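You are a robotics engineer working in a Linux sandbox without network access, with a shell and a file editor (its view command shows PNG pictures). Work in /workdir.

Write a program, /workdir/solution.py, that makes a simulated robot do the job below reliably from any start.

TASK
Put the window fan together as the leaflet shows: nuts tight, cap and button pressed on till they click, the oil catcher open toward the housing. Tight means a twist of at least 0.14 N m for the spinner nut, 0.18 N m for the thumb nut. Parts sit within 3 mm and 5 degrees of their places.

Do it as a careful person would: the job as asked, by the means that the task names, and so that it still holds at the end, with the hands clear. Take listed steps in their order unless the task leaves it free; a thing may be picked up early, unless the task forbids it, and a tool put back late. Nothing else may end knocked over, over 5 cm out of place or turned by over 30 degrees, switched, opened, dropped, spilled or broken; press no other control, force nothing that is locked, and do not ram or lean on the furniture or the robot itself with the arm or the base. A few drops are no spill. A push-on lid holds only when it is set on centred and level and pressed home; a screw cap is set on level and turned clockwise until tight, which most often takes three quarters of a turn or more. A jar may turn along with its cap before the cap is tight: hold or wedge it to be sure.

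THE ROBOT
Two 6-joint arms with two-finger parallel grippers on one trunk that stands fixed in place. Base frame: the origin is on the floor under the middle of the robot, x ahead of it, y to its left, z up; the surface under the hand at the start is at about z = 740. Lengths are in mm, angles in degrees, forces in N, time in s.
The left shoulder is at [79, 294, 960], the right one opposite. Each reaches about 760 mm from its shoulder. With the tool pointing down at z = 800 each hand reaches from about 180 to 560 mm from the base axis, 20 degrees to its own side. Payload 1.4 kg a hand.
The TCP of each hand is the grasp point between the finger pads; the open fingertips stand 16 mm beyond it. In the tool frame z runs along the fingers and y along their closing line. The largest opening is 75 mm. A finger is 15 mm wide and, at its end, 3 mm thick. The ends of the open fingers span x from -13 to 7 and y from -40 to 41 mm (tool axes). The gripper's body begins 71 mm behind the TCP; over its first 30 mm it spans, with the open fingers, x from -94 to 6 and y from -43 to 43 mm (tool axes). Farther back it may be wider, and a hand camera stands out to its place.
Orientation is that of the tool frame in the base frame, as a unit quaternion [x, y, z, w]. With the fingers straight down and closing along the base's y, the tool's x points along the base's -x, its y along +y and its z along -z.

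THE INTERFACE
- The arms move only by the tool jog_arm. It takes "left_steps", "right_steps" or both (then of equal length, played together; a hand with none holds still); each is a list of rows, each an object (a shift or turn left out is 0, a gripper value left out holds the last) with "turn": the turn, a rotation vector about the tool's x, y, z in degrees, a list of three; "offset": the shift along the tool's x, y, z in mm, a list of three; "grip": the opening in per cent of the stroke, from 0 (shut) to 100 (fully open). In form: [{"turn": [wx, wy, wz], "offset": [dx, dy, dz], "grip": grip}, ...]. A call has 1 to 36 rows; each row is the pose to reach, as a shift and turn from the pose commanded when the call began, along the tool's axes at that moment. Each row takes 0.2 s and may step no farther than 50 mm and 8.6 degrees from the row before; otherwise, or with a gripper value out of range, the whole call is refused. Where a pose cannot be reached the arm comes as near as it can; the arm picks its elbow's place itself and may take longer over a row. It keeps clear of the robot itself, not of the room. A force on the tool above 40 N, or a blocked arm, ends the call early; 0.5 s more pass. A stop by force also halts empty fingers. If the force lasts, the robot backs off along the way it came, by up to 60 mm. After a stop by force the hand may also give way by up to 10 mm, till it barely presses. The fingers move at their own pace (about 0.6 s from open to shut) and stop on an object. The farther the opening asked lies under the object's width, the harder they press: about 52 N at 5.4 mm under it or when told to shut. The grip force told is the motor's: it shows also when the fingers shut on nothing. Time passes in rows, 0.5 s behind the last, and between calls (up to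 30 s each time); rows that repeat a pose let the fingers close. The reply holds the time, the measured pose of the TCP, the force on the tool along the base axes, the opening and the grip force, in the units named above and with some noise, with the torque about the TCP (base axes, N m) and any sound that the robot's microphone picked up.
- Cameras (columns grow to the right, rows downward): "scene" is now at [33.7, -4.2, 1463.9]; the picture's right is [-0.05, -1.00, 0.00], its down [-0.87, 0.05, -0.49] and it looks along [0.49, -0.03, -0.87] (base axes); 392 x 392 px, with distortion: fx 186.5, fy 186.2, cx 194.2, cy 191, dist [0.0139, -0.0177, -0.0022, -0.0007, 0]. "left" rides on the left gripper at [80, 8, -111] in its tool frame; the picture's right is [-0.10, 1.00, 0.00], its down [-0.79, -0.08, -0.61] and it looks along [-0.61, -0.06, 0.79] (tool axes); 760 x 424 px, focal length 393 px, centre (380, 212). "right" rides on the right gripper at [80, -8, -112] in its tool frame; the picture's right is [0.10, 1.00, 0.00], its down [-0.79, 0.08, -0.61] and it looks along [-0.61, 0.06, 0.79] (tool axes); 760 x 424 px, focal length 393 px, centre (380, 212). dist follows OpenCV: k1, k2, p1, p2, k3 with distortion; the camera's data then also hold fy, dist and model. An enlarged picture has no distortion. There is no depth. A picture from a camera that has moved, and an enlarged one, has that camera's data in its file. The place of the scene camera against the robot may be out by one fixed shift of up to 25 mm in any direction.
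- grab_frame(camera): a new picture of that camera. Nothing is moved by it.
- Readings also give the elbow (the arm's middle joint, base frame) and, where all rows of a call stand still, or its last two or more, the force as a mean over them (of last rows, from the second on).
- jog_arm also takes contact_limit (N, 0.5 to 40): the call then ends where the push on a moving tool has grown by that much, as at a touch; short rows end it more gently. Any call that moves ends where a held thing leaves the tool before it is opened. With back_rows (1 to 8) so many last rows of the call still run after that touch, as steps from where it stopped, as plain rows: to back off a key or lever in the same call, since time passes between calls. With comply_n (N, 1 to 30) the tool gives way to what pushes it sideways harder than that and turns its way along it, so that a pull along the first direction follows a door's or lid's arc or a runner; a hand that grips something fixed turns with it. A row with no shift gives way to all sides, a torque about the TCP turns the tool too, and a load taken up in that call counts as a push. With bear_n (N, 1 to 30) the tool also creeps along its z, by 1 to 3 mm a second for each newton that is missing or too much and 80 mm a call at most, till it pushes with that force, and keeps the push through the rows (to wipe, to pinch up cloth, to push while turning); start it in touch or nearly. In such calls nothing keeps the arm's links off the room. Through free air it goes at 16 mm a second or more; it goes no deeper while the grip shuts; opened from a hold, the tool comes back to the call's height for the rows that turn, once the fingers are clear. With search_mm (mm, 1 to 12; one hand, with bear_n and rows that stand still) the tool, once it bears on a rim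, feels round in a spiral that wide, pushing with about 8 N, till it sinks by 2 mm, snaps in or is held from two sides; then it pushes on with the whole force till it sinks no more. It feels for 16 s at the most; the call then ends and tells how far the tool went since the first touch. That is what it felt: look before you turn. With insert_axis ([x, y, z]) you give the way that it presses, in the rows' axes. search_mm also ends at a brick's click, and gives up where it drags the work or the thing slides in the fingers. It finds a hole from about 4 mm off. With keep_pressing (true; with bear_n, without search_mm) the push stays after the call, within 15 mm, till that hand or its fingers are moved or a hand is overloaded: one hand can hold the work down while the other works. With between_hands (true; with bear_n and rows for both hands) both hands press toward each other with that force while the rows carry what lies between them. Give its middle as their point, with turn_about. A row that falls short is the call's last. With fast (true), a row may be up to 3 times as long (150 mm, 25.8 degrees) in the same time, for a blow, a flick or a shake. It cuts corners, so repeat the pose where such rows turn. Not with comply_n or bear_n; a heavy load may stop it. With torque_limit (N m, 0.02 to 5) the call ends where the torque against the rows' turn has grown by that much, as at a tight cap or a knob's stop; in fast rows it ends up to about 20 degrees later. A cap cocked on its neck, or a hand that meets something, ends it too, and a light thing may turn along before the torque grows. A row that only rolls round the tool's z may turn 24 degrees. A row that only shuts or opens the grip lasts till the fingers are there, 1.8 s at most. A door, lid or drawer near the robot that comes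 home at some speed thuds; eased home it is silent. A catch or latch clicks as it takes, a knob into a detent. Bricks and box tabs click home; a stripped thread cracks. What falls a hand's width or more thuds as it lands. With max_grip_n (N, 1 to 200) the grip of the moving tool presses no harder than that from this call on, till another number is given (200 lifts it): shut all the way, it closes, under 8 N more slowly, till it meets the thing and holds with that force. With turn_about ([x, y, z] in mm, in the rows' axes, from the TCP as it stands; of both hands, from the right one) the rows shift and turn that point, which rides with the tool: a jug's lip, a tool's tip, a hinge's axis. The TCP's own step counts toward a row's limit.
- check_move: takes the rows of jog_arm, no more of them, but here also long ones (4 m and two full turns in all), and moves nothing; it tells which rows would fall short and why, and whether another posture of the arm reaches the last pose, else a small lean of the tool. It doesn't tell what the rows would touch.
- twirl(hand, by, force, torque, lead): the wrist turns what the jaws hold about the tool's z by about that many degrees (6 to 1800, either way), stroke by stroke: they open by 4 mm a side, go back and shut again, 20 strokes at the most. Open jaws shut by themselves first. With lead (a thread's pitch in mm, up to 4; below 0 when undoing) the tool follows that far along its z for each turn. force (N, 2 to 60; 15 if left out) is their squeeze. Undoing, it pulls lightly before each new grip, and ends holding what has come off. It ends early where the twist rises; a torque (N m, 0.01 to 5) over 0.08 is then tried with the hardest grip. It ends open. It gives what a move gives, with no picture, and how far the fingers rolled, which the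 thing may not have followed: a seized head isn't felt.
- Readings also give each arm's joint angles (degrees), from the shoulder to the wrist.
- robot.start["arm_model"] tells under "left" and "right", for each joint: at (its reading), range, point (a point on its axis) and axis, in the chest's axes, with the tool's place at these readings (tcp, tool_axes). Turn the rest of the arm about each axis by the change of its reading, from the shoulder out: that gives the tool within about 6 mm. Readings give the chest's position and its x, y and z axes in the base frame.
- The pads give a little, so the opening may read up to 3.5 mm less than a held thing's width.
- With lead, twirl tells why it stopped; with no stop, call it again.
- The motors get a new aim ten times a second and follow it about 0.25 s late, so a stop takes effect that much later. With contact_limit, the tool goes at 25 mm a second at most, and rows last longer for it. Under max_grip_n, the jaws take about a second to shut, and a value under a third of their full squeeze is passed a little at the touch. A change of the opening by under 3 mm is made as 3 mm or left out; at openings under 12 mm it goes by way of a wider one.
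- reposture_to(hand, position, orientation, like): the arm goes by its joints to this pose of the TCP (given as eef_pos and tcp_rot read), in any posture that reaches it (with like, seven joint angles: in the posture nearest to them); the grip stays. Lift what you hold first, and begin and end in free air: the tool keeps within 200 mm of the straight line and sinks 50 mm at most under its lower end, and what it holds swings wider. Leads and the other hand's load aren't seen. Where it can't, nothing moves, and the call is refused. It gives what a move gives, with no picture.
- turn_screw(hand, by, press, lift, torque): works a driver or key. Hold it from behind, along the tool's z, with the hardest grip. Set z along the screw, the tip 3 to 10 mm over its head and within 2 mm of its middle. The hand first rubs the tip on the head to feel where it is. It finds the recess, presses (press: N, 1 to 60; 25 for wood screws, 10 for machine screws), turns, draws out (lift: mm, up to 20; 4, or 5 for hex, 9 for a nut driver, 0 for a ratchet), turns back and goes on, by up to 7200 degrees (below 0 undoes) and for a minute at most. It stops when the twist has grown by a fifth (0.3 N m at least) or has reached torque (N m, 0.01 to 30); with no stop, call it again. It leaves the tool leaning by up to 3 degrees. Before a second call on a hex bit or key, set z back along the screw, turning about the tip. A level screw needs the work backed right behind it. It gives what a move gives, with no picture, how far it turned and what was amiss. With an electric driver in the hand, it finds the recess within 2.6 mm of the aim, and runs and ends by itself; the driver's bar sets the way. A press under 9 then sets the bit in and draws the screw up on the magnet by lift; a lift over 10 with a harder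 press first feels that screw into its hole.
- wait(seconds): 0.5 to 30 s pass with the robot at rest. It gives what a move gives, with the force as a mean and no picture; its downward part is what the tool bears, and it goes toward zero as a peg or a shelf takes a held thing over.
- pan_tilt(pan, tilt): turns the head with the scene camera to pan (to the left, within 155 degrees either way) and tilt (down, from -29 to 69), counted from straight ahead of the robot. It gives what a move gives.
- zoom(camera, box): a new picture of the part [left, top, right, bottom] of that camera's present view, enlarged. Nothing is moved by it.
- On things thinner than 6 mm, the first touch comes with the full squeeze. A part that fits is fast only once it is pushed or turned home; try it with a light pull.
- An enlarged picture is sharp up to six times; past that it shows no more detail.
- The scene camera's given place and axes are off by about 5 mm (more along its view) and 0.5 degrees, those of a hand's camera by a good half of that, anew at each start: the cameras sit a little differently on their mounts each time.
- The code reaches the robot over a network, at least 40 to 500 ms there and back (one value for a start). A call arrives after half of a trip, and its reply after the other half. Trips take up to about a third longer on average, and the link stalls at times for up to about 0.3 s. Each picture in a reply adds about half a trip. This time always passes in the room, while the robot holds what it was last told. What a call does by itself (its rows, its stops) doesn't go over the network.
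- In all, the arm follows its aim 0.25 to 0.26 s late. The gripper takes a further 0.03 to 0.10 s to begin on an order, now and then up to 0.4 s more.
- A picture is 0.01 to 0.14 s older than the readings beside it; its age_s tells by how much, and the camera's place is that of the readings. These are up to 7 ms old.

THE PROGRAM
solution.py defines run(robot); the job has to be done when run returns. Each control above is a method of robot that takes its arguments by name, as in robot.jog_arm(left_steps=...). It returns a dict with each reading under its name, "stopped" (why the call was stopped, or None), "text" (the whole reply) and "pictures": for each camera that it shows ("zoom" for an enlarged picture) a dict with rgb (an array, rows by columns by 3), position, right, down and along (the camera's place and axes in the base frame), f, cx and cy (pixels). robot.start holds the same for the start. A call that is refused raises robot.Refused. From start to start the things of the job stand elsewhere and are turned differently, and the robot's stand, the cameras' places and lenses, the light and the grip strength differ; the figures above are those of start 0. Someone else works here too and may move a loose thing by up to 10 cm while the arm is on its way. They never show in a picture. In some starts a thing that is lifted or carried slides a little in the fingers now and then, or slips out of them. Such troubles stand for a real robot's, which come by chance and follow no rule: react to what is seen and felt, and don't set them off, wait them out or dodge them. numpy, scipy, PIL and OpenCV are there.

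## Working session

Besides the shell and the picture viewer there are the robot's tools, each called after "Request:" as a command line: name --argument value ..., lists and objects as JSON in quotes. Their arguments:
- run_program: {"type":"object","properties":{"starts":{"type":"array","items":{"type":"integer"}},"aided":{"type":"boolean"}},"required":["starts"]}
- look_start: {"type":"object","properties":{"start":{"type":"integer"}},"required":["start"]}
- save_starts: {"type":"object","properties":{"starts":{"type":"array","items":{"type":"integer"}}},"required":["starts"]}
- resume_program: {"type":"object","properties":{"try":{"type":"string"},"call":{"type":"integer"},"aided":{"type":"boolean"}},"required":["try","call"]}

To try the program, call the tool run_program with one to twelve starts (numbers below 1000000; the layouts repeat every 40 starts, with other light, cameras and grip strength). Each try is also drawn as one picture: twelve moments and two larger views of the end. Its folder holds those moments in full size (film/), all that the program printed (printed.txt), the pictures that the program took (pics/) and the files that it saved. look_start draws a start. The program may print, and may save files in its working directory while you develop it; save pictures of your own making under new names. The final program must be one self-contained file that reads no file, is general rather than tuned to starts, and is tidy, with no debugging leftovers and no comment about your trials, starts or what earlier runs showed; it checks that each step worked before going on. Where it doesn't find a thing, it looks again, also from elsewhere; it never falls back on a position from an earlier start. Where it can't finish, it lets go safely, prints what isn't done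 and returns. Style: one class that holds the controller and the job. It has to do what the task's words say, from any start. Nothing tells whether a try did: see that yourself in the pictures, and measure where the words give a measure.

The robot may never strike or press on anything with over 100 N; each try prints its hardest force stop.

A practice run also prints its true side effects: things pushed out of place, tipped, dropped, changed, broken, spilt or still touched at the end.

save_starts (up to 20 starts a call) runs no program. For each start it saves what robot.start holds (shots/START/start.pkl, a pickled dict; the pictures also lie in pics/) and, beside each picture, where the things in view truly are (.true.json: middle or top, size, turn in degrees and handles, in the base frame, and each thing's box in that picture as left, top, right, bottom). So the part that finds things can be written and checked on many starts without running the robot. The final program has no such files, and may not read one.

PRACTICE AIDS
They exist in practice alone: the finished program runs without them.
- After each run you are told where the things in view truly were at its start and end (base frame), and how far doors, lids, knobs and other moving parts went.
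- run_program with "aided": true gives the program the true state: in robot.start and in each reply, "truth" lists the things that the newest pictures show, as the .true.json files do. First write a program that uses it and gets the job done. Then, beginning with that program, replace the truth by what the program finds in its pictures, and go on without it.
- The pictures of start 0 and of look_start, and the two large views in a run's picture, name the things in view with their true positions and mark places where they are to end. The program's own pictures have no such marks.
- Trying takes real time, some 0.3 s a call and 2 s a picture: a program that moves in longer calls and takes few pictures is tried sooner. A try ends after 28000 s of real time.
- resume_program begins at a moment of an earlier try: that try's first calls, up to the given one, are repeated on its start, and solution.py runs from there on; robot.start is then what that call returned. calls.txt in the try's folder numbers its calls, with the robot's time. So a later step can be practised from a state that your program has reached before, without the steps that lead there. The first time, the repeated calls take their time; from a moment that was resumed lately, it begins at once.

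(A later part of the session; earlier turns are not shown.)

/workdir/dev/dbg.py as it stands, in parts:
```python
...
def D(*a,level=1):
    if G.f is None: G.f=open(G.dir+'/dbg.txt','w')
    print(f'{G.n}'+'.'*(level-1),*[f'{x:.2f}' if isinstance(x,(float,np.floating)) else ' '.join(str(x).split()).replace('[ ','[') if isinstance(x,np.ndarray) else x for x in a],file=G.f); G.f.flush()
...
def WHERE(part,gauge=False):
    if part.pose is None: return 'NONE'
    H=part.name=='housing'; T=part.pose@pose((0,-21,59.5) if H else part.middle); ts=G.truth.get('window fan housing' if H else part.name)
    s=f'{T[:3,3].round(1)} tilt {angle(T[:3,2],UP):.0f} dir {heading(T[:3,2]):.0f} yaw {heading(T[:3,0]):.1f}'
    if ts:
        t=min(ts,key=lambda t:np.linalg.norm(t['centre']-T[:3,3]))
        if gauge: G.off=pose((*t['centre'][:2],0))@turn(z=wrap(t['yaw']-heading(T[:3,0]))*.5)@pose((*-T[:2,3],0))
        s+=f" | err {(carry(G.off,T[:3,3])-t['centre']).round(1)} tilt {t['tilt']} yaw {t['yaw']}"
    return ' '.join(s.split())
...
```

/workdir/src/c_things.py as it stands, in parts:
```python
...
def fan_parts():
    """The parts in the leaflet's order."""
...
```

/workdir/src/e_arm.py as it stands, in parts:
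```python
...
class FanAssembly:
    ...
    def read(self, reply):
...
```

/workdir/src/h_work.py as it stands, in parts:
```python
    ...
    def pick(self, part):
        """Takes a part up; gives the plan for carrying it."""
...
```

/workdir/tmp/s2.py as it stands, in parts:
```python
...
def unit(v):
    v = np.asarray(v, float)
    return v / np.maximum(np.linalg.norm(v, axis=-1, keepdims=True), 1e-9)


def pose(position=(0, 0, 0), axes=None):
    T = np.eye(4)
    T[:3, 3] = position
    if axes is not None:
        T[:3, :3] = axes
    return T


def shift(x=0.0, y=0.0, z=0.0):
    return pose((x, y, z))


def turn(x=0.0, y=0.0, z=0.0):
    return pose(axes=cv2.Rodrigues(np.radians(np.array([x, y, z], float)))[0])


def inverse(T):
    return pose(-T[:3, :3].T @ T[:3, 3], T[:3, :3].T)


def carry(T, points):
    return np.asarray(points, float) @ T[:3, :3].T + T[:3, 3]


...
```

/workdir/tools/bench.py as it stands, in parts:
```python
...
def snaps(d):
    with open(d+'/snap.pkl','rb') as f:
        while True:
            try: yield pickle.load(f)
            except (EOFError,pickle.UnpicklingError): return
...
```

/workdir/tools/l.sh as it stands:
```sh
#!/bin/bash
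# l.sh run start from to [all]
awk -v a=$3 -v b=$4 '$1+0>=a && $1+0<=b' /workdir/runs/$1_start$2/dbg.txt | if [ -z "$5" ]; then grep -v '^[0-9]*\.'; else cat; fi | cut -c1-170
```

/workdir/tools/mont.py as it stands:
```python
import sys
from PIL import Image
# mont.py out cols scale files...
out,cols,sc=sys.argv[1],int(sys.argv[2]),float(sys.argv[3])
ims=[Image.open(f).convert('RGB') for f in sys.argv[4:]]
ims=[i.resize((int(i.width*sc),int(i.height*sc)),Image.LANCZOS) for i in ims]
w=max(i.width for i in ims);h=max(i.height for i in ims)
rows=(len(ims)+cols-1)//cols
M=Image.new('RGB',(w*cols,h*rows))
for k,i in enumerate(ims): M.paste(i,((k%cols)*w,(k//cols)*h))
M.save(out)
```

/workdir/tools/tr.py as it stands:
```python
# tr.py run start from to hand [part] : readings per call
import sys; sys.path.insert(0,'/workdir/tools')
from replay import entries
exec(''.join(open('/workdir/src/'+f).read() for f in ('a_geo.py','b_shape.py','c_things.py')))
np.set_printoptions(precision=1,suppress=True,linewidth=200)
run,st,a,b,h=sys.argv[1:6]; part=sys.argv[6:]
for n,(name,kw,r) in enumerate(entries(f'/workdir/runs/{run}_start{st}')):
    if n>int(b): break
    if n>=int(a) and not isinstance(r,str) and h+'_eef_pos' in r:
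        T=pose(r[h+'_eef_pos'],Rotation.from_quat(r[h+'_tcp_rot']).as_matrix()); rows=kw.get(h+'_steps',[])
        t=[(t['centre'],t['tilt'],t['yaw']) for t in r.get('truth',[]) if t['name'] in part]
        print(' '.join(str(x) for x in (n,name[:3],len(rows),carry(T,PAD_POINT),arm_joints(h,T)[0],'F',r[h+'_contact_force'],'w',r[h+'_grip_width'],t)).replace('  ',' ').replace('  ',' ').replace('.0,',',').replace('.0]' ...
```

```bash
cd /workdir; d=runs/016_start8; python3 tools/mont.py tmp/m.png 3 0.62 $d/o1007_inspect.jpg $d/o1015_held.jpg $d/o1023_seat1.jpg $d/o1199_inspect.jpg $d/o1205_held.jpg $d/o1210_seat0.jpg; cat src/d_vision.py | sed -n 1,175p
```

```text
# ---------------------------------------------------------------- pictures

OPPONENT = np.array([[0.33, 0.34, 0.33], [0.6, -0.6, 0], [0.3, 0.3, -0.6]], np.float32)


def given_pose(picture):
    u, _, v = np.linalg.svd(np.array([picture["right"], picture["down"], picture["along"]]).T)
    return pose(picture["position"], u @ v)


def new_view(picture, camera):
    """A picture, and the record that holds its camera's true pose."""
    rgb = np.asarray(picture["rgb"], np.float32)
    return Record(rgb=rgb, image=cv2.GaussianBlur(rgb, (0, 0), 0.9) @ OPPONENT.T, camera=camera, f=picture["f"],
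                  centre=np.array([picture["cx"], picture["cy"]]) - 0.5, size=np.array(rgb.shape[1::-1]), fields={})


def project(view, points):
    local = carry(inverse(view.camera.pose), points)
    return local[..., :2] / np.maximum(local[..., 2:], 1) * view.f + view.centre


def margin(view, pixels):
    return np.minimum(pixels, view.size - 1 - pixels).min(-1)


def pixels_per_mm(view, point):
    return view.f / max(carry(inverse(view.camera.pose), point)[2], 50)


def sample(image, pixels):
    return cv2.remap(image, pixels.astype(np.float32), None, cv2.INTER_LINEAR, borderMode=cv2.BORDER_REPLICATE)


def guess(shape, T, spread, frame=None):
    """A pose to be fitted: it may shift and turn by about `spread` along and about the axes of `frame`."""
    return Record(shape=shape, pose=T, spread=np.array(spread, float), frame=pose(T[:3, 3]) if frame is None else frame,
                  first=T, step=np.zeros(6), match=0.0, support=0.0, seen=0.0)


def traced(view, thing, screens=()):
    """The outline of a thing in a view, as far as the screens leave it free: points, pixels, directions, weights."""
    eye = view.camera.pose[:3, 3]
    points, tangent, weight = outline(thing.shape, carry(inverse(thing.pose), eye))
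    points, tangent = carry(thing.pose, points), tangent @ thing.pose[:3, :3].T
    pixels = project(view, points)
    keep = margin(view, pixels) > 3
    for screen in screens:
        local = inverse(screen.pose)
        keep[keep] = ~hidden(screen.shape, carry(local, eye), carry(local, points[keep]))
    return points[keep], pixels[keep], unit(project(view, points + 0.1 * tangent) - pixels)[keep], weight[keep]


def edge_field(image, blur):
    """The strength and doubled direction of the edges at each pixel, spread by `blur`."""
    gx, gy = (cv2.Sobel(image, cv2.CV_32F, *order, scale=1 / 8) for order in ((1, 0), (0, 1)))
    xx, yy, xy = (gx * gx).sum(2), (gy * gy).sum(2), (gx * gy).sum(2)
    strength = np.sqrt(xx + yy) + 1e-6
    return cv2.GaussianBlur(np.dstack([xx - yy, 2 * xy]) / (strength * (strength + 5))[..., None], (0, 0), blur)


def best_move(view, thing, moves, slack, screens=()):
    """Which of some small moves lays a thing's outline best on the edges, give or take `slack` mm; and how well."""
    points, _, along, weight = (column[::1 + len(column) // 250] for column in traced(view, thing, screens))
    if len(points) < 10:
        return np.eye(4), 0.0
    blur = max(1, round(slack * pixels_per_mm(view, points.mean(0))))
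    if blur not in view.fields:
        view.fields[blur] = edge_field(view.image, blur)
    pixels = project(view, points @ moves[:, :3, :3].transpose(0, 2, 1) + moves[:, None, :3, 3])
    wanted = np.c_[along[:, 1] ** 2 - along[:, 0] ** 2, -2 * along[:, 0] * along[:, 1]] * weight[:, None]
    score = ((sample(view.fields[blur], pixels) * wanted).sum(2) * (margin(view, pixels) > 0)).sum(1) / weight.sum()
    return moves[score.argmax()], score.max()


def flat_moves(reach, step):
    steps = np.arange(-reach, reach + 1e-6, step)
    return shifts(grid(steps, steps, (0,)))


def edges_near(view, thing, screens, reach):
    """Across each sample of a thing's outline, the strongest edges within `reach` mm."""
    points, pixels, along, weight = traced(view, thing, screens)
    if len(points) < 8:
        return None
    scale = pixels_per_mm(view, points.mean(0))
    across = np.c_[-along[:, 1], along[:, 0]]
    local = carry(inverse(view.camera.pose), points)
    slope = np.c_[across, -(across * local[:, :2]).sum(1) / local[:, 2]] * (view.f / local[:, 2:]) @ view.camera.pose[:3, :3].T
    reach = int(np.clip(reach * scale, 3, 60))
    steps = np.arange(-reach - 2, reach + 3)
    line = pixels[:, None] + steps[:, None] * across[:, None]
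    profile = sum(sample(view.image, line + side * along[:, None]) for side in (-1.5, 0, 1.5)) / 3
    change = np.linalg.norm(profile[:, 2:] - profile[:, :-2], axis=2) / 2
    a, b, c = change[:, :-2], change[:, 1:-1], change[:, 2:]
    peaks = np.where((b >= a) & (b > c) & (b > 1.0), b, 0)
    offsets = steps[2:-2] + 0.5 * (a - c) / np.minimum(a - 2 * b + c, -1e-6)
    best = np.argsort(-peaks, 1)[:, :4]
    peaks = np.take_along_axis(peaks, best, 1)
    return Record(view=view, thing=thing, points=points, slope=slope, weight=weight, reach=reach, scale=scale,
                  offsets=np.where(peaks > 0, np.take_along_axis(offsets, best, 1), 0), strengths=peaks / (peaks + 4))


def fit(views, things, reaches, screens=(), cameras=()):
    """Moves the guesses of things and cameras till the outlines lie on the edges, seeking them ever nearer.

    Each thing is left with `match` (the share of its outline on an edge), `support` (a score to compare guesses by)
    and `seen` (how much of it shows); each guess with `information`, the inverse of its covariance.
    """
    unknowns = [*things, *cameras]
    columns = {id(u): slice(6 * k, 6 * k + 6) for k, u in enumerate(unknowns)}
    prior = np.diag(np.concatenate([u.spread for u in unknowns]) ** -2)
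    x = np.concatenate([u.step for u in unknowns])
    for reach in reaches:
        terms = [edges_near(view, thing, [*screens, *(t for t in things if t is not thing)], reach)
                 for view in views for thing in things]
        terms, start = [term for term in terms if term], x
        for term in terms:
            term.J = np.zeros((len(term.points), len(x)))
            for u, sign in ((term.thing, 1), (term.view.camera, -1)):
                if id(u) in columns:
                    lever = np.radians(np.cross(term.points - carry(u.frame, u.step[:3]), term.slope))
                    term.J[:, columns[id(u)]] = sign * np.c_[term.slope @ u.frame[:3, :3], lever @ u.frame[:3, :3]]
        for narrowing in (2.0, 2.6, 3.3, 4.0):
            H, pull = prior.copy(), -prior @ start
            for term in terms:
                sigma = max(term.reach / narrowing, 0.9)
                misses = term.offsets - (term.J @ (x - start))[:, None]
                scores = term.strengths * np.exp(-0.5 * (misses / sigma) ** 2)
                term.scores = scores.max(1)
                weight = term.scores * term.weight * min(1.0, 80 / term.weight.sum()) / sigma ** 2
                H += term.J.T * weight @ term.J
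                pull += term.J.T @ (weight * term.offsets[np.arange(len(weight)), scores.argmax(1)])
            x = start + np.linalg.solve(H, pull)
        for u in unknowns:
            u.step, u.information = x[columns[id(u)]], H[columns[id(u)], columns[id(u)]]
            u.pose = u.frame @ from_six(u.step) @ inverse(u.frame) @ u.first
    for thing in things:
        own = [term for term in terms if term.thing is thing]
        thing.seen = sum(term.weight.sum() for term in own)
        thing.match = sum(term.weight @ (term.scores > 0.2) for term in own) / max(thing.seen, 10)
        thing.support = sum(term.weight @ (term.scores - 0.2) for term in own)


def hues(view, pixels):
    """Brightness, redness and yellowness at some pixels, against those of the table."""
    rgb = sample(view.rgb, pixels) + 4
    r, g, b = np.moveaxis(np.log(rgb / (view.table + 4)), -1, 0)
    return np.stack([np.log(rgb.mean(-1) / (view.table.mean() + 4)), r - g, (r + g) / 2 - b], -1)


def likeness(seen, colour):
    return np.exp(-0.5 * (((seen - colour[0]) / colour[1]) ** 2).sum(-1)).astype(np.float32)


def at_height(eye, points, z):
    return eye + (points - eye) * (z - eye[2]) / (points[..., 2:] - eye[2])


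# ---------------------------------------------------------------- the table seen from above

CHART_STEP, CHART_CORNER, CHART_SIZE = 1.5, np.array([155.0, -740.0, 755.0]), (520, 960)
TILES = ((330, -440), (330, -150), (330, 150), (330, 440), (660, -420), (660, 0), (660, 420))
TABLE_COLOUR = np.array([(0, 0, 0), (0.2, 0.05, 0.05)])
BOARD_COLOUR = np.array([(-0.05, 0.2, 0.45), (0.25, 0.08, 0.15)])


def table_chart(tiles):
    """Joins views of the scene camera to a map of hues and edges."""
    points = CHART_CORNER + CHART_STEP * np.dstack([*np.indices(CHART_SIZE), np.zeros(CHART_SIZE)])
    chart = Record(points=points, hues=np.full(points.shape, 9.0), edges=np.zeros(CHART_SIZE + (2,), np.float32),
                   eye=tiles[0].camera.pose[:3, 3])
    best = np.full(CHART_SIZE, 2.0)
    for tile in tiles:
        pixels = project(tile, points)
```

View /workdir/tmp/m.png

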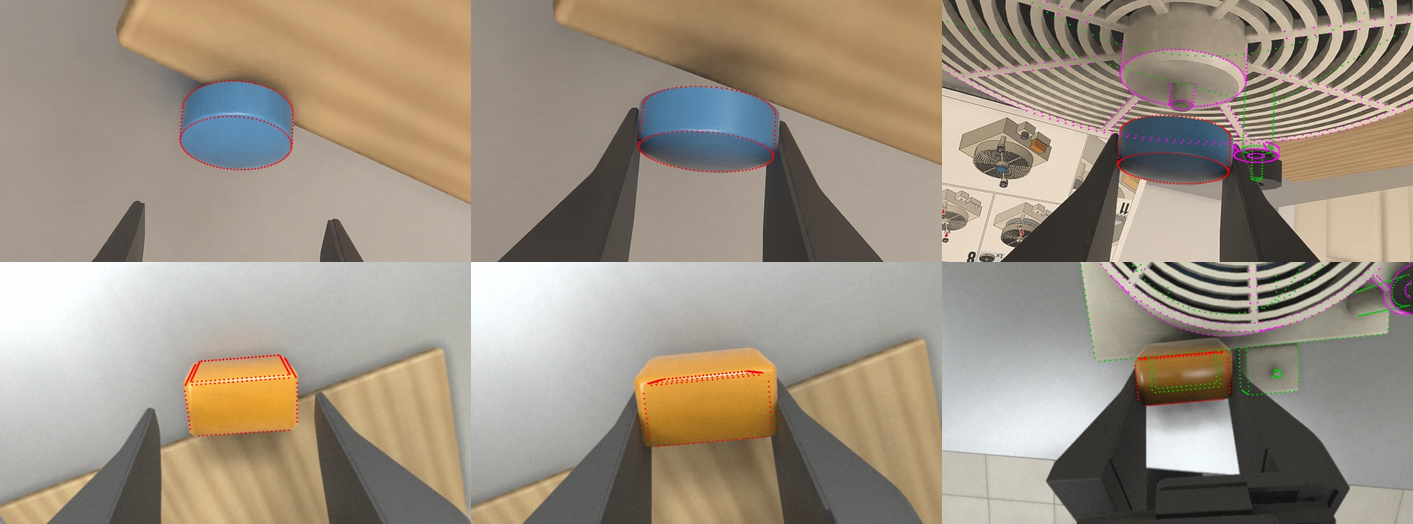

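```bash
cd /workdir; cat tools/bench.py; sed -n 1,156p src/b_shape.py
```

```text
# from bench import * ; s=load('013',2,633) -> controller in the state just before call n; picture calls give the logged pictures from n on
import sys,glob,pickle,time; sys.path.insert(0,'/workdir/tools')
from replay import entries,unpack
exec(compile(''.join(open(f).read() for f in sorted(glob.glob('/workdir/src/*.py')))+open('/workdir/dev/dbg.py').read(),'all','exec'))
G.f=sys.stdout; G.dir='/workdir/tmp'
def snaps(d):
    with open(d+'/snap.pkl','rb') as f:
        while True:
            try: yield pickle.load(f)
            except (EOFError,pickle.UnpicklingError): return
def load(run,st,n):
    d=glob.glob(f'/workdir/runs/{run}_start{st}')[0]; q=[x for x in snaps(d) if x['n']<=n][-1]; pics=[]; over=None
    for k,(name,kw,r) in enumerate(entries(d)):
        if k==0: start=unpack(r)
        elif k<n and name=='grab_frame' and kw['camera']=='scene': over=r
        elif k>=n:
            if name not in('zoom','grab_frame'): break
            pics.append(unpack(r))
    def pic(**kw):
        r=pics.pop(0) if len(pics)>1 else pics[0]; _note(r); p=list(r['pictures'].values())[0]
        return {**r,'pictures':{k:p for k in('zoom','left','right','scene')}}
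    s=FanAssembly(Record(start=start,zoom=pic,grab_frame=pic)); G.n,G.off,G.truth=n,q['off'],q['truth']
    for p,(T,pl) in zip(s.parts,q['parts']): p.pose,p.placed=T,pl
    for a,v in zip(s.arms,q['arms']): vars(a).update(v); a.held=s.parts[v['held'][0]] if v['held'] else None
    shape=add_box(new_shape(6.0),(*-BOARD_HALF,0),(*BOARD_HALF,10),1.0)
    s.housing.pose=q['housing']; s.boards=[Record(shape=shape,pose=T,home=h,middle=UP) for T,h in q['boards']]; s.scene=guess(None,q['scene'],[1]*6)
    s.fixtures[0].pose=q['fixtures'][0]
    for T in q['fixtures'][1:]: s.fixtures.append(Record(shape=add_solid(new_shape(),corners((175,-225,0),(315,225,330))),pose=T))
    s.overview=new_view(unpack(over)['pictures']['scene'],s.scene)
    s.overview.table=np.median(sample(s.overview.rgb,project(s.overview,grid(range(220,330,10),range(-450,450,10),(TABLE,)))[None])[0],0)
    s.chart=Record(hues=np.zeros(CHART_SIZE+(3,)),eye=np.array([34,0,1464.])); s.P={p.name.split()[-1]:p for p in s.parts}
    s.arm=min(s.arms,key=lambda a:abs(a.links[0])+(a.links[1]<0)*100)
    return s
# ---------------------------------------------------------------- shapes


def hull(points, grow=0.0):
    """The half-spaces of the convex hull of some points."""
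    planes = np.unique(ConvexHull(np.asarray(points, float)).equations.round(4), axis=0)
    planes[:, 3] -= grow
    return planes


def circle(radius, z, count=24):
    a = np.arange(count) * 2 * np.pi / count
    return np.c_[radius * np.cos(a), radius * np.sin(a), np.full(count, float(z))]


def corners(low, high):
    return grid(*zip(low, high))


def samples(a, b, spacing):
    count = max(1, int(np.linalg.norm(np.subtract(b, a)) / spacing + 0.37))
    return np.add(a, np.outer((np.arange(count) + 0.5) / count, np.subtract(b, a)))


def new_shape(spacing=4.0):
    """A rigid thing: samples of its edges, and the convex solids that it is made of.

    A row of `edges` holds a point, its tangent, the normals of its two faces, its rounding and its weight.
    A row of `limbs` holds a point on an axis along z, and the radius and the normal's slope there.
    """
    return Record(spacing=spacing, edges=np.zeros((0, 14)), limbs=np.zeros((0, 5)), solids=[])


def add_solid(shape, points, hollow=None, shrink=0.4):
    """A convex body, perhaps with a convex hollow. It is kept a little small, not to hide its own edges."""
    points = np.asarray(points, float)
    middle = (points.min(0) + points.max(0)) / 2
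    shape.solids.append(Record(points=points, planes=hull(points, -shrink), middle=middle,
                               hollow=None if hollow is None else hull(hollow, shrink),
                               radius=np.linalg.norm(points - middle, axis=1).max()))
    return shape


def add_edge(shape, points, tangent, one, other, rounding, weight):
    tangent, one, other = (np.broadcast_to(v, points.shape) for v in (tangent, one, other))
    core = points - rounding * (one + other) / (1 + (one * other).sum(1, keepdims=True))
    shape.edges = np.r_[shape.edges, np.c_[core, tangent, one, other, np.tile((rounding, weight), (len(points), 1))]]


def add_line(shape, a, b, one=UP, other=UP, rounding=0.0, weight=1.0):
    add_edge(shape, samples(a, b, shape.spacing), unit(np.subtract(b, a)), one, other, rounding, weight)


def add_box(shape, low, high, rounding=0.0, recess=None, foot=1.0):
    """A box; `recess` is the low and high corner of a hollow in its top, `foot` the weight of its lowest edges."""
    bounds, axes = np.array([low, high], float), np.eye(3)
    for along, i, j in itertools.product(range(3), (0, 1), (0, 1)):
        u, v = (along + 1) % 3, (along + 2) % 3
        ends = bounds + np.outer((rounding, -rounding), axes[along])
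        ends[:, u], ends[:, v] = bounds[i, u], bounds[j, v]
        add_line(shape, *ends, axes[u] * (2 * i - 1), axes[v] * (2 * j - 1), rounding, foot if ends[1, 2] == low[2] else 1.0)
    for along, i in itertools.product((0, 1), (0, 1)) if recess else ():
        ends = np.array(recess, float)
        ends[:, 1 - along], ends[:, 2] = ends[i, 1 - along], high[2]
        add_line(shape, *ends, UP, axes[1 - along] * (1 - 2 * i))
    return add_solid(shape, corners(low, high), recess and corners(*recess), 0.3 + 0.3 * rounding)


def add_lathe(shape, profile, at=(0.0, 0.0), bore=None, solid=True):
    """A round body. The profile runs from its foot outward, up and inward: (radius, z[, rounding[, weight]])."""
    at = np.r_[at, 0.0]
    rows = np.array([tuple(p) + (0.0, 1.0)[len(p) - 2:] for p in profile])
    runs = unit(np.diff(rows[:, :2], axis=0))
    normals = np.c_[runs[:, 1], -runs[:, 0]]
    for (radius, z, rounding, weight), one, other in zip(rows[1:-1], normals, normals[1:]):
        out = circle(1.0, 0.0, max(12, int(2 * np.pi * radius / shape.spacing)))
        add_edge(shape, at + radius * out + z * UP, np.cross(UP, out), one[0] * out + one[1] * UP,
                 other[0] * out + other[1] * UP, rounding, weight)
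    for a, b, run, normal in zip(rows, rows[1:], runs, normals):
        if normal[0] > 0.5:
            for radius, z in samples(a[:2] + a[2] * run, b[:2] - b[2] * run, shape.spacing):
                shape.limbs = np.r_[shape.limbs, [[at[0], at[1], z, radius, normal[1] / normal[0]]]]
    if solid:
        body = np.concatenate([at + circle(r - 0.3 * k, z, 32) for r, z, k, _ in rows])
        hollow = bore and at + np.r_[circle(bore * 1.005, -50, 32), circle(bore * 1.005, 200, 32)]
        add_solid(shape, body, hollow, 0.3 + 0.2 * rows[:, 2].max())
    return shape


def ray_span(planes, eye, rays):
    """From where to where, in parts of their length, rays run inside some half-spaces."""
    slope = rays @ planes[:, :3].T
    t = -(planes[:, :3] @ eye + planes[:, 3]) / np.where(np.abs(slope) < 1e-9, 1e-9, slope)
    return np.where(slope <= -1e-9, t, 0).max(1).clip(0, 1), np.where(slope > -1e-9, t, 1).min(1).clip(0, 1)


def hidden(shape, eye, points):
    """Which points the shape hides from the eye."""
    rays = points - eye
    ways, found = unit(rays), np.zeros(len(points), bool)
    for solid in shape.solids:
        sight = solid.middle - eye
        near = ~found & (sight @ sight - (ways @ sight) ** 2 < solid.radius ** 2)
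        if near.any():
            first, last = ray_span(solid.planes, eye, rays[near])
            hit = first < last
            if solid.hollow is not None:
                a, b = ray_span(solid.hollow, eye, rays[near])
                hit &= (a > first) | (b < last)
            found[near] = hit
    return found


def outline(shape, eye):
    """What shows from the eye: points, their tangents and their weights."""
    core, tangent, one, other = (shape.edges[:, k:k + 3] for k in (0, 3, 6, 9))
    rounding, weight = shape.edges[:, 12], shape.edges[:, 13]
    middle, sight = unit(one + other), eye - core
    facing = ((sight * one).sum(1) > rounding).astype(int) + ((sight * other).sum(1) > rounding)
    out = unit(np.cross(tangent, sight))
    out *= np.sign((out * middle).sum(1, keepdims=True))
    found = [(core + rounding[:, None] * np.where((facing == 1)[:, None], out, middle), tangent,
              weight * (facing > 0) / np.where(facing == 1, 1.0, 1.0 + 2 * rounding ** 2))]
    axis, radius, slope = shape.limbs[:, :3], shape.limbs[:, 3], shape.limbs[:, 4]
    sight = eye - axis
    cosine = (radius - slope * sight[:, 2]) / np.maximum(np.hypot(sight[:, 0], sight[:, 1]), 1e-6)
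    for side in (-1, 1):
        a = np.arctan2(sight[:, 1], sight[:, 0]) + side * np.arccos(cosine.clip(-1, 1))
        out = np.c_[np.cos(a), np.sin(a), np.zeros(len(a))]
        found.append((axis + radius[:, None] * out, unit(UP - slope[:, None] * out), np.abs(cosine) < 1))
    points, tangent, weight = (np.concatenate(column) for column in zip(*found))
    weight = weight * np.sqrt(1.0001 - (tangent * unit(points - eye)).sum(1) ** 2)
    keep = weight > 0.02
    keep[keep] = ~hidden(shape, eye, points[keep])
    return points[keep], tangent[keep], weight[keep]


def clearance(poses, balls, things, enough=15.0):
    """For each pose, about how far some balls (x, y, z, radius) that ride on it keep from the table and the things."""
    points = np.einsum("nij,bj->nbi", poses[:, :3, :3], balls[:, :3]) + poses[:, None, :3, 3]
    gaps = np.minimum(points[..., 2] - TABLE, enough + balls[:, 3])
    span = (np.linalg.norm(balls[:, :3], axis=1) + balls[:, 3]).max() + enough
    for thing in things:
        local = None
        for solid in thing.shape.solids:
            if np.linalg.norm(poses[:, :3, 3] - carry(thing.pose, solid.middle), axis=1).min(initial=1e9) > span + solid.radius:
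                continue
            local = carry(inverse(thing.pose), points) if local is None else local
            near = (np.abs(local - solid.middle) - (solid.points.max(0) - solid.middle)).max(-1) < gaps
            gap = (local[near] @ solid.planes[:, :3].T + solid.planes[:, 3]).max(-1)
            if solid.hollow is not None:
                gap = np.maximum(gap, -(local[near] @ solid.hollow[:, :3].T + solid.hollow[:, 3]).max(-1))
            gaps[near] = np.minimum(gaps[near], gap - 0.4)
    return (gaps - balls[:, 3]).min(1)
```

```bash
cd /workdir; cat > tools/depth.py <<'E'
from bench import *
import re
run=sys.argv[1]; out={}
for d in sorted(glob.glob(f'/workdir/runs/{run}_start*')):
    st=d.split('start')[1]; S=list(snaps(d)); L=open(d+'/dbg.txt').read().split('\n'); pick=None
    for l in L:
        m=re.match(r'(\d+)\.? +(\w+)',l)
        if not m: continue
        n,w=int(m[1]),m[2]
        if w=='gripped': pick=[n]
        if pick and w=='held' and len(pick)==1: pick.append(n)
        if pick and w=='seat': last=n
        if pick and w=='lower' and len(pick)==2:
            q0=[q for q in S if q['n']<=pick[1]][-1]; q1=[q for q in S if q['n']>pick[1]][0]; q2=[q for q in S if q['n']<=last][-1]; q3=[q for q in S if q['n']>last][0]
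            k=[bool(a['held']) for a in q2['arms']].index(True); a=q2['arms'][k]; part=fan_parts()[a['held'][0]]
            h=q2['truth']['window fan housing'][0]; H=pose((*h['centre'][:2],745))@turn(z=h['yaw'])@shift(y=21)
            cs=[carry(inverse(a['tool'])@q2['housing']@inverse(H),np.array(t['centre'])) for t in q2['truth'][part.name]]; c=min(cs,key=np.linalg.norm)
            sight=unit(c-(80,0,-112)); e=[(carry(q['arms'][k]['grasp'],part.middle)-c)@sight for q in(q0,q1,q3)]
            out.setdefault(part.name,[]).append(f"{st}:{e[0]:+.0f}/{e[1]:+.0f}/{e[2]:+.0f}"); pick=None
for k,v in out.items(): print(k,*v)
E
cd tools; python3 depth.py 016
```

```text
brass spacer 0:+1/+1/+1 1:+1/+1/+1 13:+0/+0/+1 15:+0/-0/+1 2:+0/+0/+1 5:+0/+0/+0 8:+1/+1/+2
grease ring 0:-2/-1/-0 1:-2/-0/+0 13:+2/+1/+1 15:-0/+0/+0 2:-0/+1/+2 5:-0/+1/+1 8:+1/+0/+1
fan wheel 0:-2/-1/-1 1:-0/-0/-0 13:-1/-2/-1 15:-2/-2/-1 2:-1/-1/-1 5:-1/-2/-1 8:-3/-2/-2
red washer 0:+2/+1/+1 1:-0/+1/+0 13:-0/+0/+1 13:-1/-0/+6 15:+1/+1/+0 15:-0/+0/+8 2:-1/+1/+0 2:-0/+1/+7 5:+0/-0/-0 8:+3/+2/+2 8:-0/+1/+2
spinner nut 0:-3/-3/-3 1:+0/-2/-2 13:-2/-1/-2 15:-3/-2/-3 2:-1/-1/-1 5:-1/-1/-1 8:-1/-1/-2
fan guard 0:+0/+1/+1 1:+2/+1/+1 13:+1/+1/+1 15:+2/+1/+1 2:-2/+1/+1 5:+1/+1/+1 8:-1/+1/+1 8:+1/+1/+1
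thumb nut 0:-2/+0/+0 0:-3/-2/-1 1:-0/+1/+1 1:-1/-1/+0 13:-1/+0/+1 13:-0/-1/+0 15:-1/-0/+0 15:-1/-1/-0 2:-1/+0/+1 2:-1/-1/-0 5:+0/+1/+1 5:-2/-1/+0 8:+0/+1/+2 8:-1/-1/-0
guard cap 0:+3/+3/+3 1:+3/+3/+0 13:+2/+3/+4 15:+3/+3/+3 5:+4/+3/+4 8:+3/+9/+8 8:+5/+10/+5
oil catcher 0:+1/-1/-1 1:-1/+2/-1 13:+1/+0/+1 15:-3/-3/-3 5:-2/-2/-1 8:+2/+1/-0
speed button 0:-1/-1/-1 1:-0/-1/-1 13:-0/-0/+0 5:-1/-1/-1 8:-2/-1/-1
```

```bash
cd /workdir; python3 - <<'E'
import glob,re,numpy as np
for d in sorted(glob.glob('runs/016_start*'))+sorted(glob.glob('runs/013_start*')):
    held=None;o=[]
    for l in open(d+'/dbg.txt'):
        if ' gripped' in l: held='?'
        m=re.match(r'(\d+) held (.*?) (\d\.\d+) \[(.*?)\]',l)
        if m and held: 
            held=m[2]; v=np.array(m[4].split(),float)
            if np.abs(v[:3]).max()>2.8 or np.abs(v[3:]).max()>4 or float(m[3])<.6: o.append(f'{m[1]} H {held[-6:]} {m[3]} {v[[0,2,4]].round(0).astype(int).tolist()}')
        if ' lower' in l or 'plan' in l: held=None
        m=re.match(r'(\d+)  seat.*part (\d\.\d+) \[(.*?)\]',l)
        if m and held:
            v=np.array(m[3].split(),float)
            if np.abs(v[:3]).max()>1.8 or np.abs(v[3:]).max()>2.5 or float(m[2])<.6: o.append(f'{m[1]} S {held[-6:]} {m[2]} {v[[0,2,4]].round(0).astype(int).tolist()}')
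    print(d[5:],'; '.join(o[:9]).replace(', ',','))
E
tools/l.sh 016 0 216 262 | cut -c1-150;  python3 tools/tr.py 016 0 240 246 left 'fan wheel' | cut -c1-190
```

```text
016_start0 190 H e ring 0.99 [-6,-2,0]
016_start1 157 H e ring 0.98 [-5,0,0]; 294 H er nut 0.74 [2,-2,-5]; 865 S rd cap 0.87 [1,-3,-4]; 889 H atcher 0.87 [2,3,-11]; 897 S atcher 1.00 [-2,-2,8]
016_start13 344 S washer 0.68 [1,4,-19]; 348 S washer 0.75 [0,2,-8]; 946 S atcher 0.95 [0,1,2]; 949 S atcher 0.96 [1,-1,-4]
016_start15 399 S washer 0.63 [-1,5,-19]; 401 S washer 0.65 [-1,3,-8]; 1122 S rd cap 0.98 [0,0,-4]; 1187 S atcher 0.41 [-1,0,2]; 1188 H atcher 0.98 [6,7,4]
016_start2 173 H e ring 0.98 [-3,1,0]; 242 H washer 0.93 [-7,-4,-1]; 296 S washer 0.66 [0,5,-19]; 300 S washer 0.73 [0,3,-9]
016_start5 345 H er nut 0.75 [-1,2,-9]; 832 H atcher 0.71 [-2,10,11]; 857 S atcher 0.48 [3,2,1]; 858 H atcher 0.96 [5,5,2]
016_start8 370 S washer 0.82 [1,2,-16]; 1015 H rd cap 0.80 [-4,4,-1]; 1135 H rd cap 0.67 [-2,5,-3]; 1144 S rd cap 0.84 [1,-2,-1]; 1205 H atcher 0.95 [-9,10,-13]; 1210 S atcher 0.95 [8,-9,-1]
013_start0 194 H e ring 0.98 [-4,0,0]; 802 S rd cap 0.84 [1,-3,-1]
013_start1 209 H e ring 0.99 [-3,0,0]; 284 H washer 0.45 [-2,1,18]
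013_start15 
013_start2 184 H e ring 0.96 [-3,0,-1]
013_start5 212 H  wheel 0.93 [1,-8,0]; 357 H er nut 0.55 [-2,2,-3]; 904 S rd cap 0.94 [0,1,-3]
013_start7 140 H e ring 0.96 [-3,0,0]; 220 S washer 0.83 [2,-3,-2]; 256 H er nut 0.37 [0,0,-1]; 272 H er nut 0.59 [-1,3,2]; 276 S er nut 0.83 [2,-3,0]
013_start8 505 S washer 0.88 [7,-12,3]; 508 S washer 0.83 [2,-3,0]
216  seat using 0.84 212 [-0.6 -0.5 0.3 -0.1] part 0.96 [-0.8 0.3 -1.7 0. 0.7 -0. ]
216  gap [0.3 -1.1 -0.6] 0.24 T[-1,-1,0]/0/-150
216 DONE grease ring T[-1,-1,0]/0/-150 t 416.80
216 plan fan wheel 5.19 direct 5.19 pick 1.49 place 1.69 True
216   way left [0. 0. 27.] 20 [-18. 40. 96. 32. -17. -56.] [-39. 59. 54. 46. -0. -3.]
219 MISS fan wheel 0.41
220 MISS fan wheel 0.58
220 TROUBLE it isn't where it was
233 watch 0.90 [456.9 -52.3 804.5] tilt 0 dir -163 yaw -85.7 | err [-1. 0.3 5.5] tilt 0 yaw -85.0
233 plan fan wheel 5.23 direct 5.23 pick 1.73 place 1.69 True
233   way left [0. 0. 27.] 20 [-10. 53. 74. 34. -6. -18.] [-39. 59. 54. 46. -0. -3.]
236 inspect fan wheel 1.00 [562.8 212.7 766.1] tilt 0 dir -99 yaw 0.0 | err [-0.8 2. 1.1] tilt 0 yaw -90.0
239  gripped 38.20 [0.4 -1.4 0.1 0.3 0. 0.2]
241 held fan wheel 0.85 [0.47 0.12 0.88 -0.19 0.38 0.07] 38.20
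242 watch 0.87 [456.9 -52.3 804.5] tilt 0 dir -165 yaw -85.8 | err [-0.9 0.3 5.5] tilt 0 yaw -85.0
243 TEXT ['stopped in row 5 (left hand): the held thing left the tool; the commanded pose is now the measured one']
245 TROUBLE the arm was stopped on its way
258 watch 0.89 [456.9 -52.3 804.5] tilt 0 dir -166 yaw -85.7 | err [-1. 0.3 5.5] tilt 0 yaw -85.0
258 plan fan wheel 5.22 direct 5.22 pick 1.73 place 1.69 True
258   way left [0. 0. 27.] 20 [-10. 53. 73. 36. -9. -27.] [-39. 59. 54. 46. -0. -3.]
261 inspect fan wheel 0.99 [562.3 212.1 766.3] tilt 0 dir -81 yaw 0.0 | err [-0.3 1.4 1.3] tilt 0 yaw -93.0
240 jog 8 [560.4 221.3 795.1] [ -9.5 51.1 71.2 38.6 -5.8 -17.4] F [0.2, -0.1, -1.6] w 38.2 [([561, 220, 779], 1, -90.0)]
243 jog 20 [557.6 204. 877.5] [-11.5 45.7 61.8 52.3 -5.8 -16.5] F [0.4, -0.5, 0] w 0.0 [([564, 219, 765], 0, -93.0)]
244 rep 0 [557.7 204.3 877.5] [-11.5 45.7 61.8 52.3 -5.8 -16.5] F [1.2, -0.1, 1.7] w 0.0 [([564, 219, 765], 0, -93.0)]
245 rep 0 [557.7 204.3 877.5] [-11.5 45.7 61.8 52.3 -5.8 -16.5] F [0.7, -0.5, 0.4] w 0.0 [([564, 219, 765], 0, -93.0)]
246 jog 3 [557.3 203.6 877.3] [-11.6 45.8 61.7 52.5 -5.8 -16.6] F [1.8, 0.3, 0.1] w 9.9 [([564, 219, 765], 0, -93.0)]
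```

```bash
cd /workdir; f=""; for s in 0 1 5 8 13 15; do for n in $(grep -E 'inspect oil' runs/016_start$s/dbg.txt | awk '{printf "%04d ",$1}'); do f="$f runs/016_start$s/o${n}_inspect.jpg"; echo -n "$s:$n "; done; done; python3 - $f <<'E'
import sys,cv2,numpy as np
ims=[cv2.resize(cv2.imread(f)[40:340,210:550],None,fx=.7,fy=.7,interpolation=cv2.INTER_AREA) for f in sys.argv[1:]]
ims+=[ims[0]*0]*(-len(ims)%6)
cv2.imwrite('/workdir/tmp/m.png',np.vstack([np.hstack(ims[i:i+6]) for i in range(0,len(ims),6)]))
E
```

```text
0:0831 0:0845 1:0884 5:0810 5:0813 5:0817 5:0821 5:0827 5:0841 5:0844 8:1199 8:1228 8:1230 8:1244 8:1259 13:0916 13:0936 15:1140 15:1143 15:1161 15:1174 
```

View /workdir/tmp/m.png

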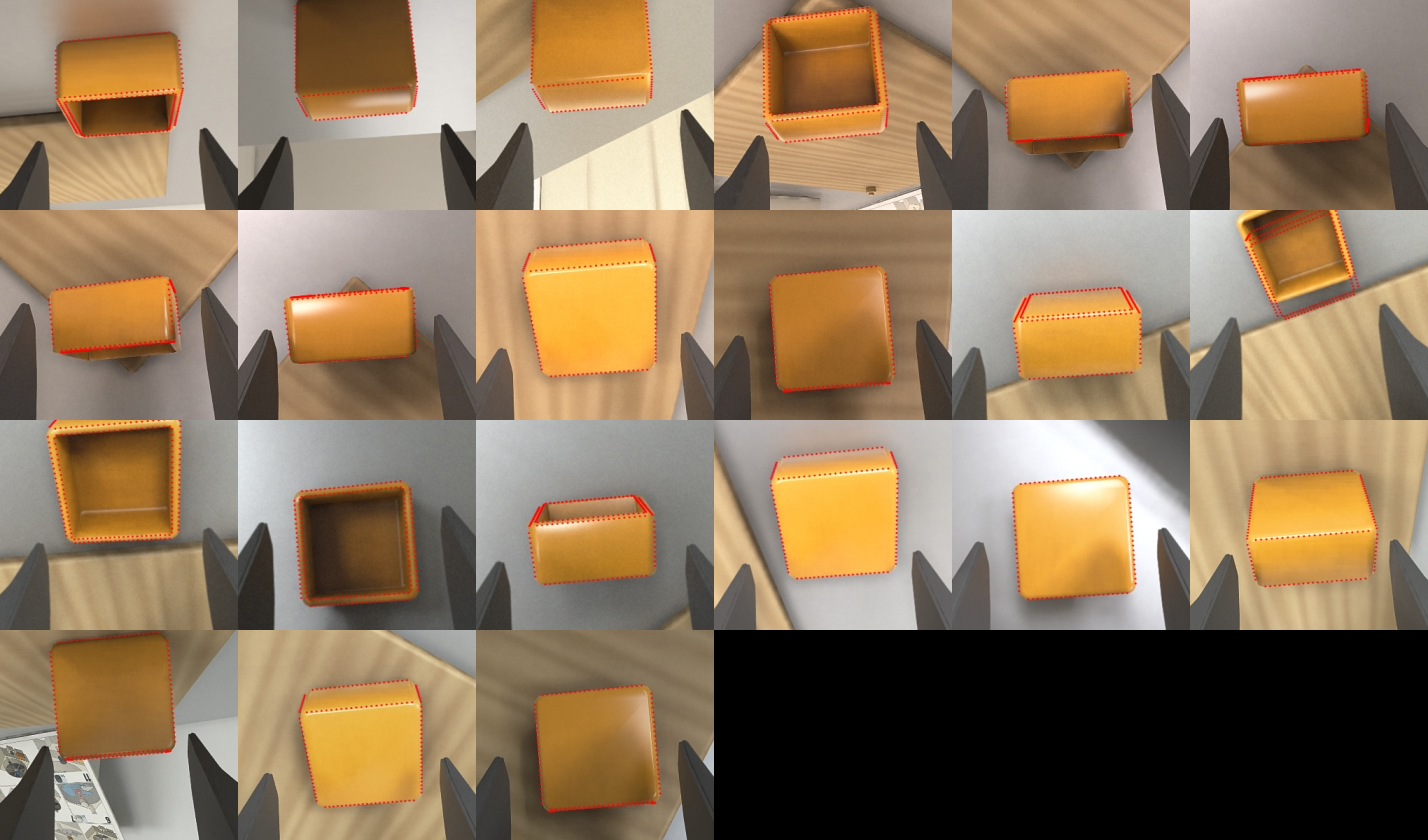

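```bash
cd /workdir; tools/l.sh 016 15 247 350 all | grep -E 'push|board|shove|found red|plan|way' | cut -c1-150 | awk '!/shove/ || NR<9'; tools/l.sh 016 15 572 650 all | grep -E 'push|board|found fan guard|plan|way' | cut -c1-150;  tools/l.sh 016 15 1171 1204 | cut -c1-150; python3 tools/tr.py 016 15 1179 1186 left 'oil catcher' | cut -c1-150
```

```text
247 push left [461.96 43.16 740. ] [-0.5 0.87 -0. ] 80 5.83 [-33. 43. 107. -11. -2. 0.] [-1.82 31.04 -15.62]
254.   shove 12.04 [-1. 1.73 -0. ] [-0.37 0.22 -0.55 -1.02 0.08 -0.51] [2.7, -2.7, 0.5]
255.   shove 25.18 [-1.45 2.35 -0. ] [-0.26 0.05 -0.36 -1.11 -0.05 -0.36] [1.6, -3.1, 1.9]
256.   shove 39.38 [-2. 2.85 -0. ] [-0.18 -0.11 -0.22 -1.17 -0.38 -0.41] [2.2, -3.2, 0.7]
257.   shove 55.68 [-2.69 3.14 -0. ] [0.03 -0.3 0.14 -1.23 -0.11 -0.08] [1.9, -2.7, 1.5]
258.   shove 77.09 [-3.36 3.43 -0. ] [-0.19 -0.12 0.31 0.13 -0.12 -0.21] [3.2, -3.3, -0.5]
264 board [-8.38 36.43 -10.75]
273. found red washer 0.73 [691.5 97.6 752.5] tilt 0 dir 169 yaw 0.0 | err [ 6.7 1. -7.5] tilt 0 yaw -100.0
273 push left [521.7 90.88 740. ] [-0.56 0.83 -0. ] 35 3.11 [-24. 61. 63. 36. 2. 8.] [-8.02 19.16 -6.85]
286 board [-16.25 56.42 -15.84]
295. found red washer 0.79 [672.5 110.2 752.5] tilt 0 dir 151 yaw -0.0 | err [ 6.7 1.6 -7.5] tilt 0 yaw -105.0
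295 push left [668.56 361.88 740. ] [-0.27 -0.96 0. ] 65 6.13 [11. 72. 49. 22. 17. 24.] [-11. -61.33 -4.5 ]
312 board [-45.7 3.97 -22.18]
321. found red washer 0.60 [627.8 49.1 752.5] tilt 0 dir 166 yaw 0.0 | err [ 7. 0.6 -7.5] tilt 0 yaw -112.0
321 push left [460.3 75.14 740. ] [-0.39 0.92 0. ] 65 2.05 [-27. 73. 41. 67. 1. -24.] [-14.9 35.59 -12.71]
336 board [-47.22 45.1 -31.86]
345. found red washer 0.79 [594.2 81.7 760.4] tilt 0 dir 39 yaw 0.0 | err [0.4 0.1 0.4] tilt 0 yaw -121.0
345 plan red washer 5.36 direct 5.36 pick 2.46 place 1.53 True
345   way left [0. 0. 6.] 30 [-21. 64. 58. 28. -0. 2.] [-43. 59. 55. 36. -2. -1.]
572 push right [655.39 -248.95 740. ] [-0.5 -0.87 0. ] 20 6.01 [6. 69. 56. 18. -6. -5.] [-7.86 -18.03 0.87]
586 board [-8.55 -20.63 0.91]
595. found fan guard 0.37 [ 698.1 -492.5 780.1] tilt 5 dir -45 yaw 93.6 | err [-2.7 -0.1 1.1] tilt 6 yaw -86.0
595 push right [556.06 -550.46 740. ] [-0.72 0.69 0. ] 50 4.48 [-26. 67. 57. 29. 3. 6.] [-11.46 27.38 -9.78]
611 board [-22.99 6.44 -6.38]
620. found fan guard 0.32 [ 673. -478.5 779.9] tilt 5 dir -52 yaw 86.8 | err [-2.8 -0.1 0.9] tilt 5 yaw -93.0
620 push right [431.14 -506.43 740. ] [-0.4 0.92 0. ] 20 1.67 [-25. 61. 65. 56. 0. -38.] [-0.46 7.76 -3.91]
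636 board [-30.54 17.19 -9.74]
645. found fan guard 0.48 [ 666.4 -472.9 780. ] tilt 5 dir -55 yaw 83.9 | err [-2.4 0.5 1. ] tilt 5 yaw -96.0
645 plan fan guard 9.52 direct 9.52 pick 5.33 place 1.71 True
645   way right [0. 0. 50.] 45 [-14. 70. 43. 30. 6. 13.] [35. 31. 99. 21. 35. 46.]
1171 plan oil catcher 8.62 direct 8.62 pick 0.99 place 2.86 True
1171   way left [-11. 0. 13.] 140 [19. 56. 90. 49. 37. -63.] [-61. 39. 107. 5. -42. -47.]
1174 inspect oil catcher 0.98 [438.9 269. 765.4] tilt 179 dir 83 yaw 0.2 | err [0.1 1.4 2.4] tilt 90 yaw 90.0
1177  gripped 49.10 [-0.8 -0. -0.4 -0. -0. -0.3]
1179 held oil catcher 0.96 [-0.47 -0.08 -0.35 0.44 0.18 -0.57] 49.10
1180 watch 0.94 [ 456.1 -100.3 804.5] tilt 0 dir -178 yaw -89.2 | err [0.3 0.2 5.5] tilt 0 yaw -89.0
1184  seat using 0.80 314 [-0.4 -0.2 -0.1 -0.2] guard 0.91 404 [0.6 -0.5 -1.3 -0.1] part 0.71 [-1.1 0.2 -0.7 0.2 -2. 0.3]
1187  seat using 0.81 339 [-0.1 0.3 -0.4 -0.3] guard 0.90 282 [0.7 -0.2 -1.4 -0.1] part 0.41 [-1. -0.2 -0.4 -0.6 1.6 0.5]
1188 held oil catcher 0.98 [5.99 -0.12 6.55 -0.38 4.12 0.31] 49.10
1194   lower 22.79 27.04 [0.9 -27. 0.7 0.3 0.1 -0.3] T[0,-1,27]/90/166
1195   lower 17.79 23.18 [0.6 -23.2 -0. 0. 0.1 0.2] T[0,0,23]/90/-180
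1196   lower 12.79 18.77 [1. -18.7 0.2 0.1 0. 0.1] T[0,0,19]/90/178
1197   lower 0.79 5.53 [0.6 -5.5 0.2 0.3 0.1 -0.3] T[0,0,5]/90/170
1198   lower -1.80 2.77 [0.7 -2.7 0.3 0.4 0.1 -0.3] T[0,0,3]/90/168
1199   lower -3.80 0.95 [0.4 -0.9 0. 0.3 0.1 -0.2] T[0,0,1]/90/172
1204  seat using 0.81 387 [0.1 -0.2 -0.1 -0.2] guard 0.88 291 [1.4 -1.6 -0.6 0.2] part 0.91 [0. -1. -0.4 0.1 0.2 -0.2]
1204  gap [-0.2 -0.7 0.3] 0.42 T[0,0,0]/90/-178
1204 DONE oil catcher T[0,0,0]/90/-178 t 2150.00
1204 plan speed button inf direct inf pick inf place 2.73 True
1204 TROUBLE no hand can take it as it lies
1181 jog 23 [395. 68.1 904.1] [-38.1 22.2 92.9 49.9 -19.2 -53.5] F [0.3, -1, -0.1] w 49.1 [([390, 68, 893], 93, 26.0)]
1182 jog 23 [365.8 -57. 833.9] [-61.1 33. 103.3 14.4 -42.5 -47.1] F [0.6, -0.5, 0.7] w 49.1 [([367, -53, 813], 89, -37.0)]
1185 jog 5 [368. -55.7 821.7] [-60.3 34.5 103.3 13.6 -41.1 -47.6] F [-0.2, 1.6, 0.9] w 49.1 [([367, -54, 801], 89, -10.0)]
```

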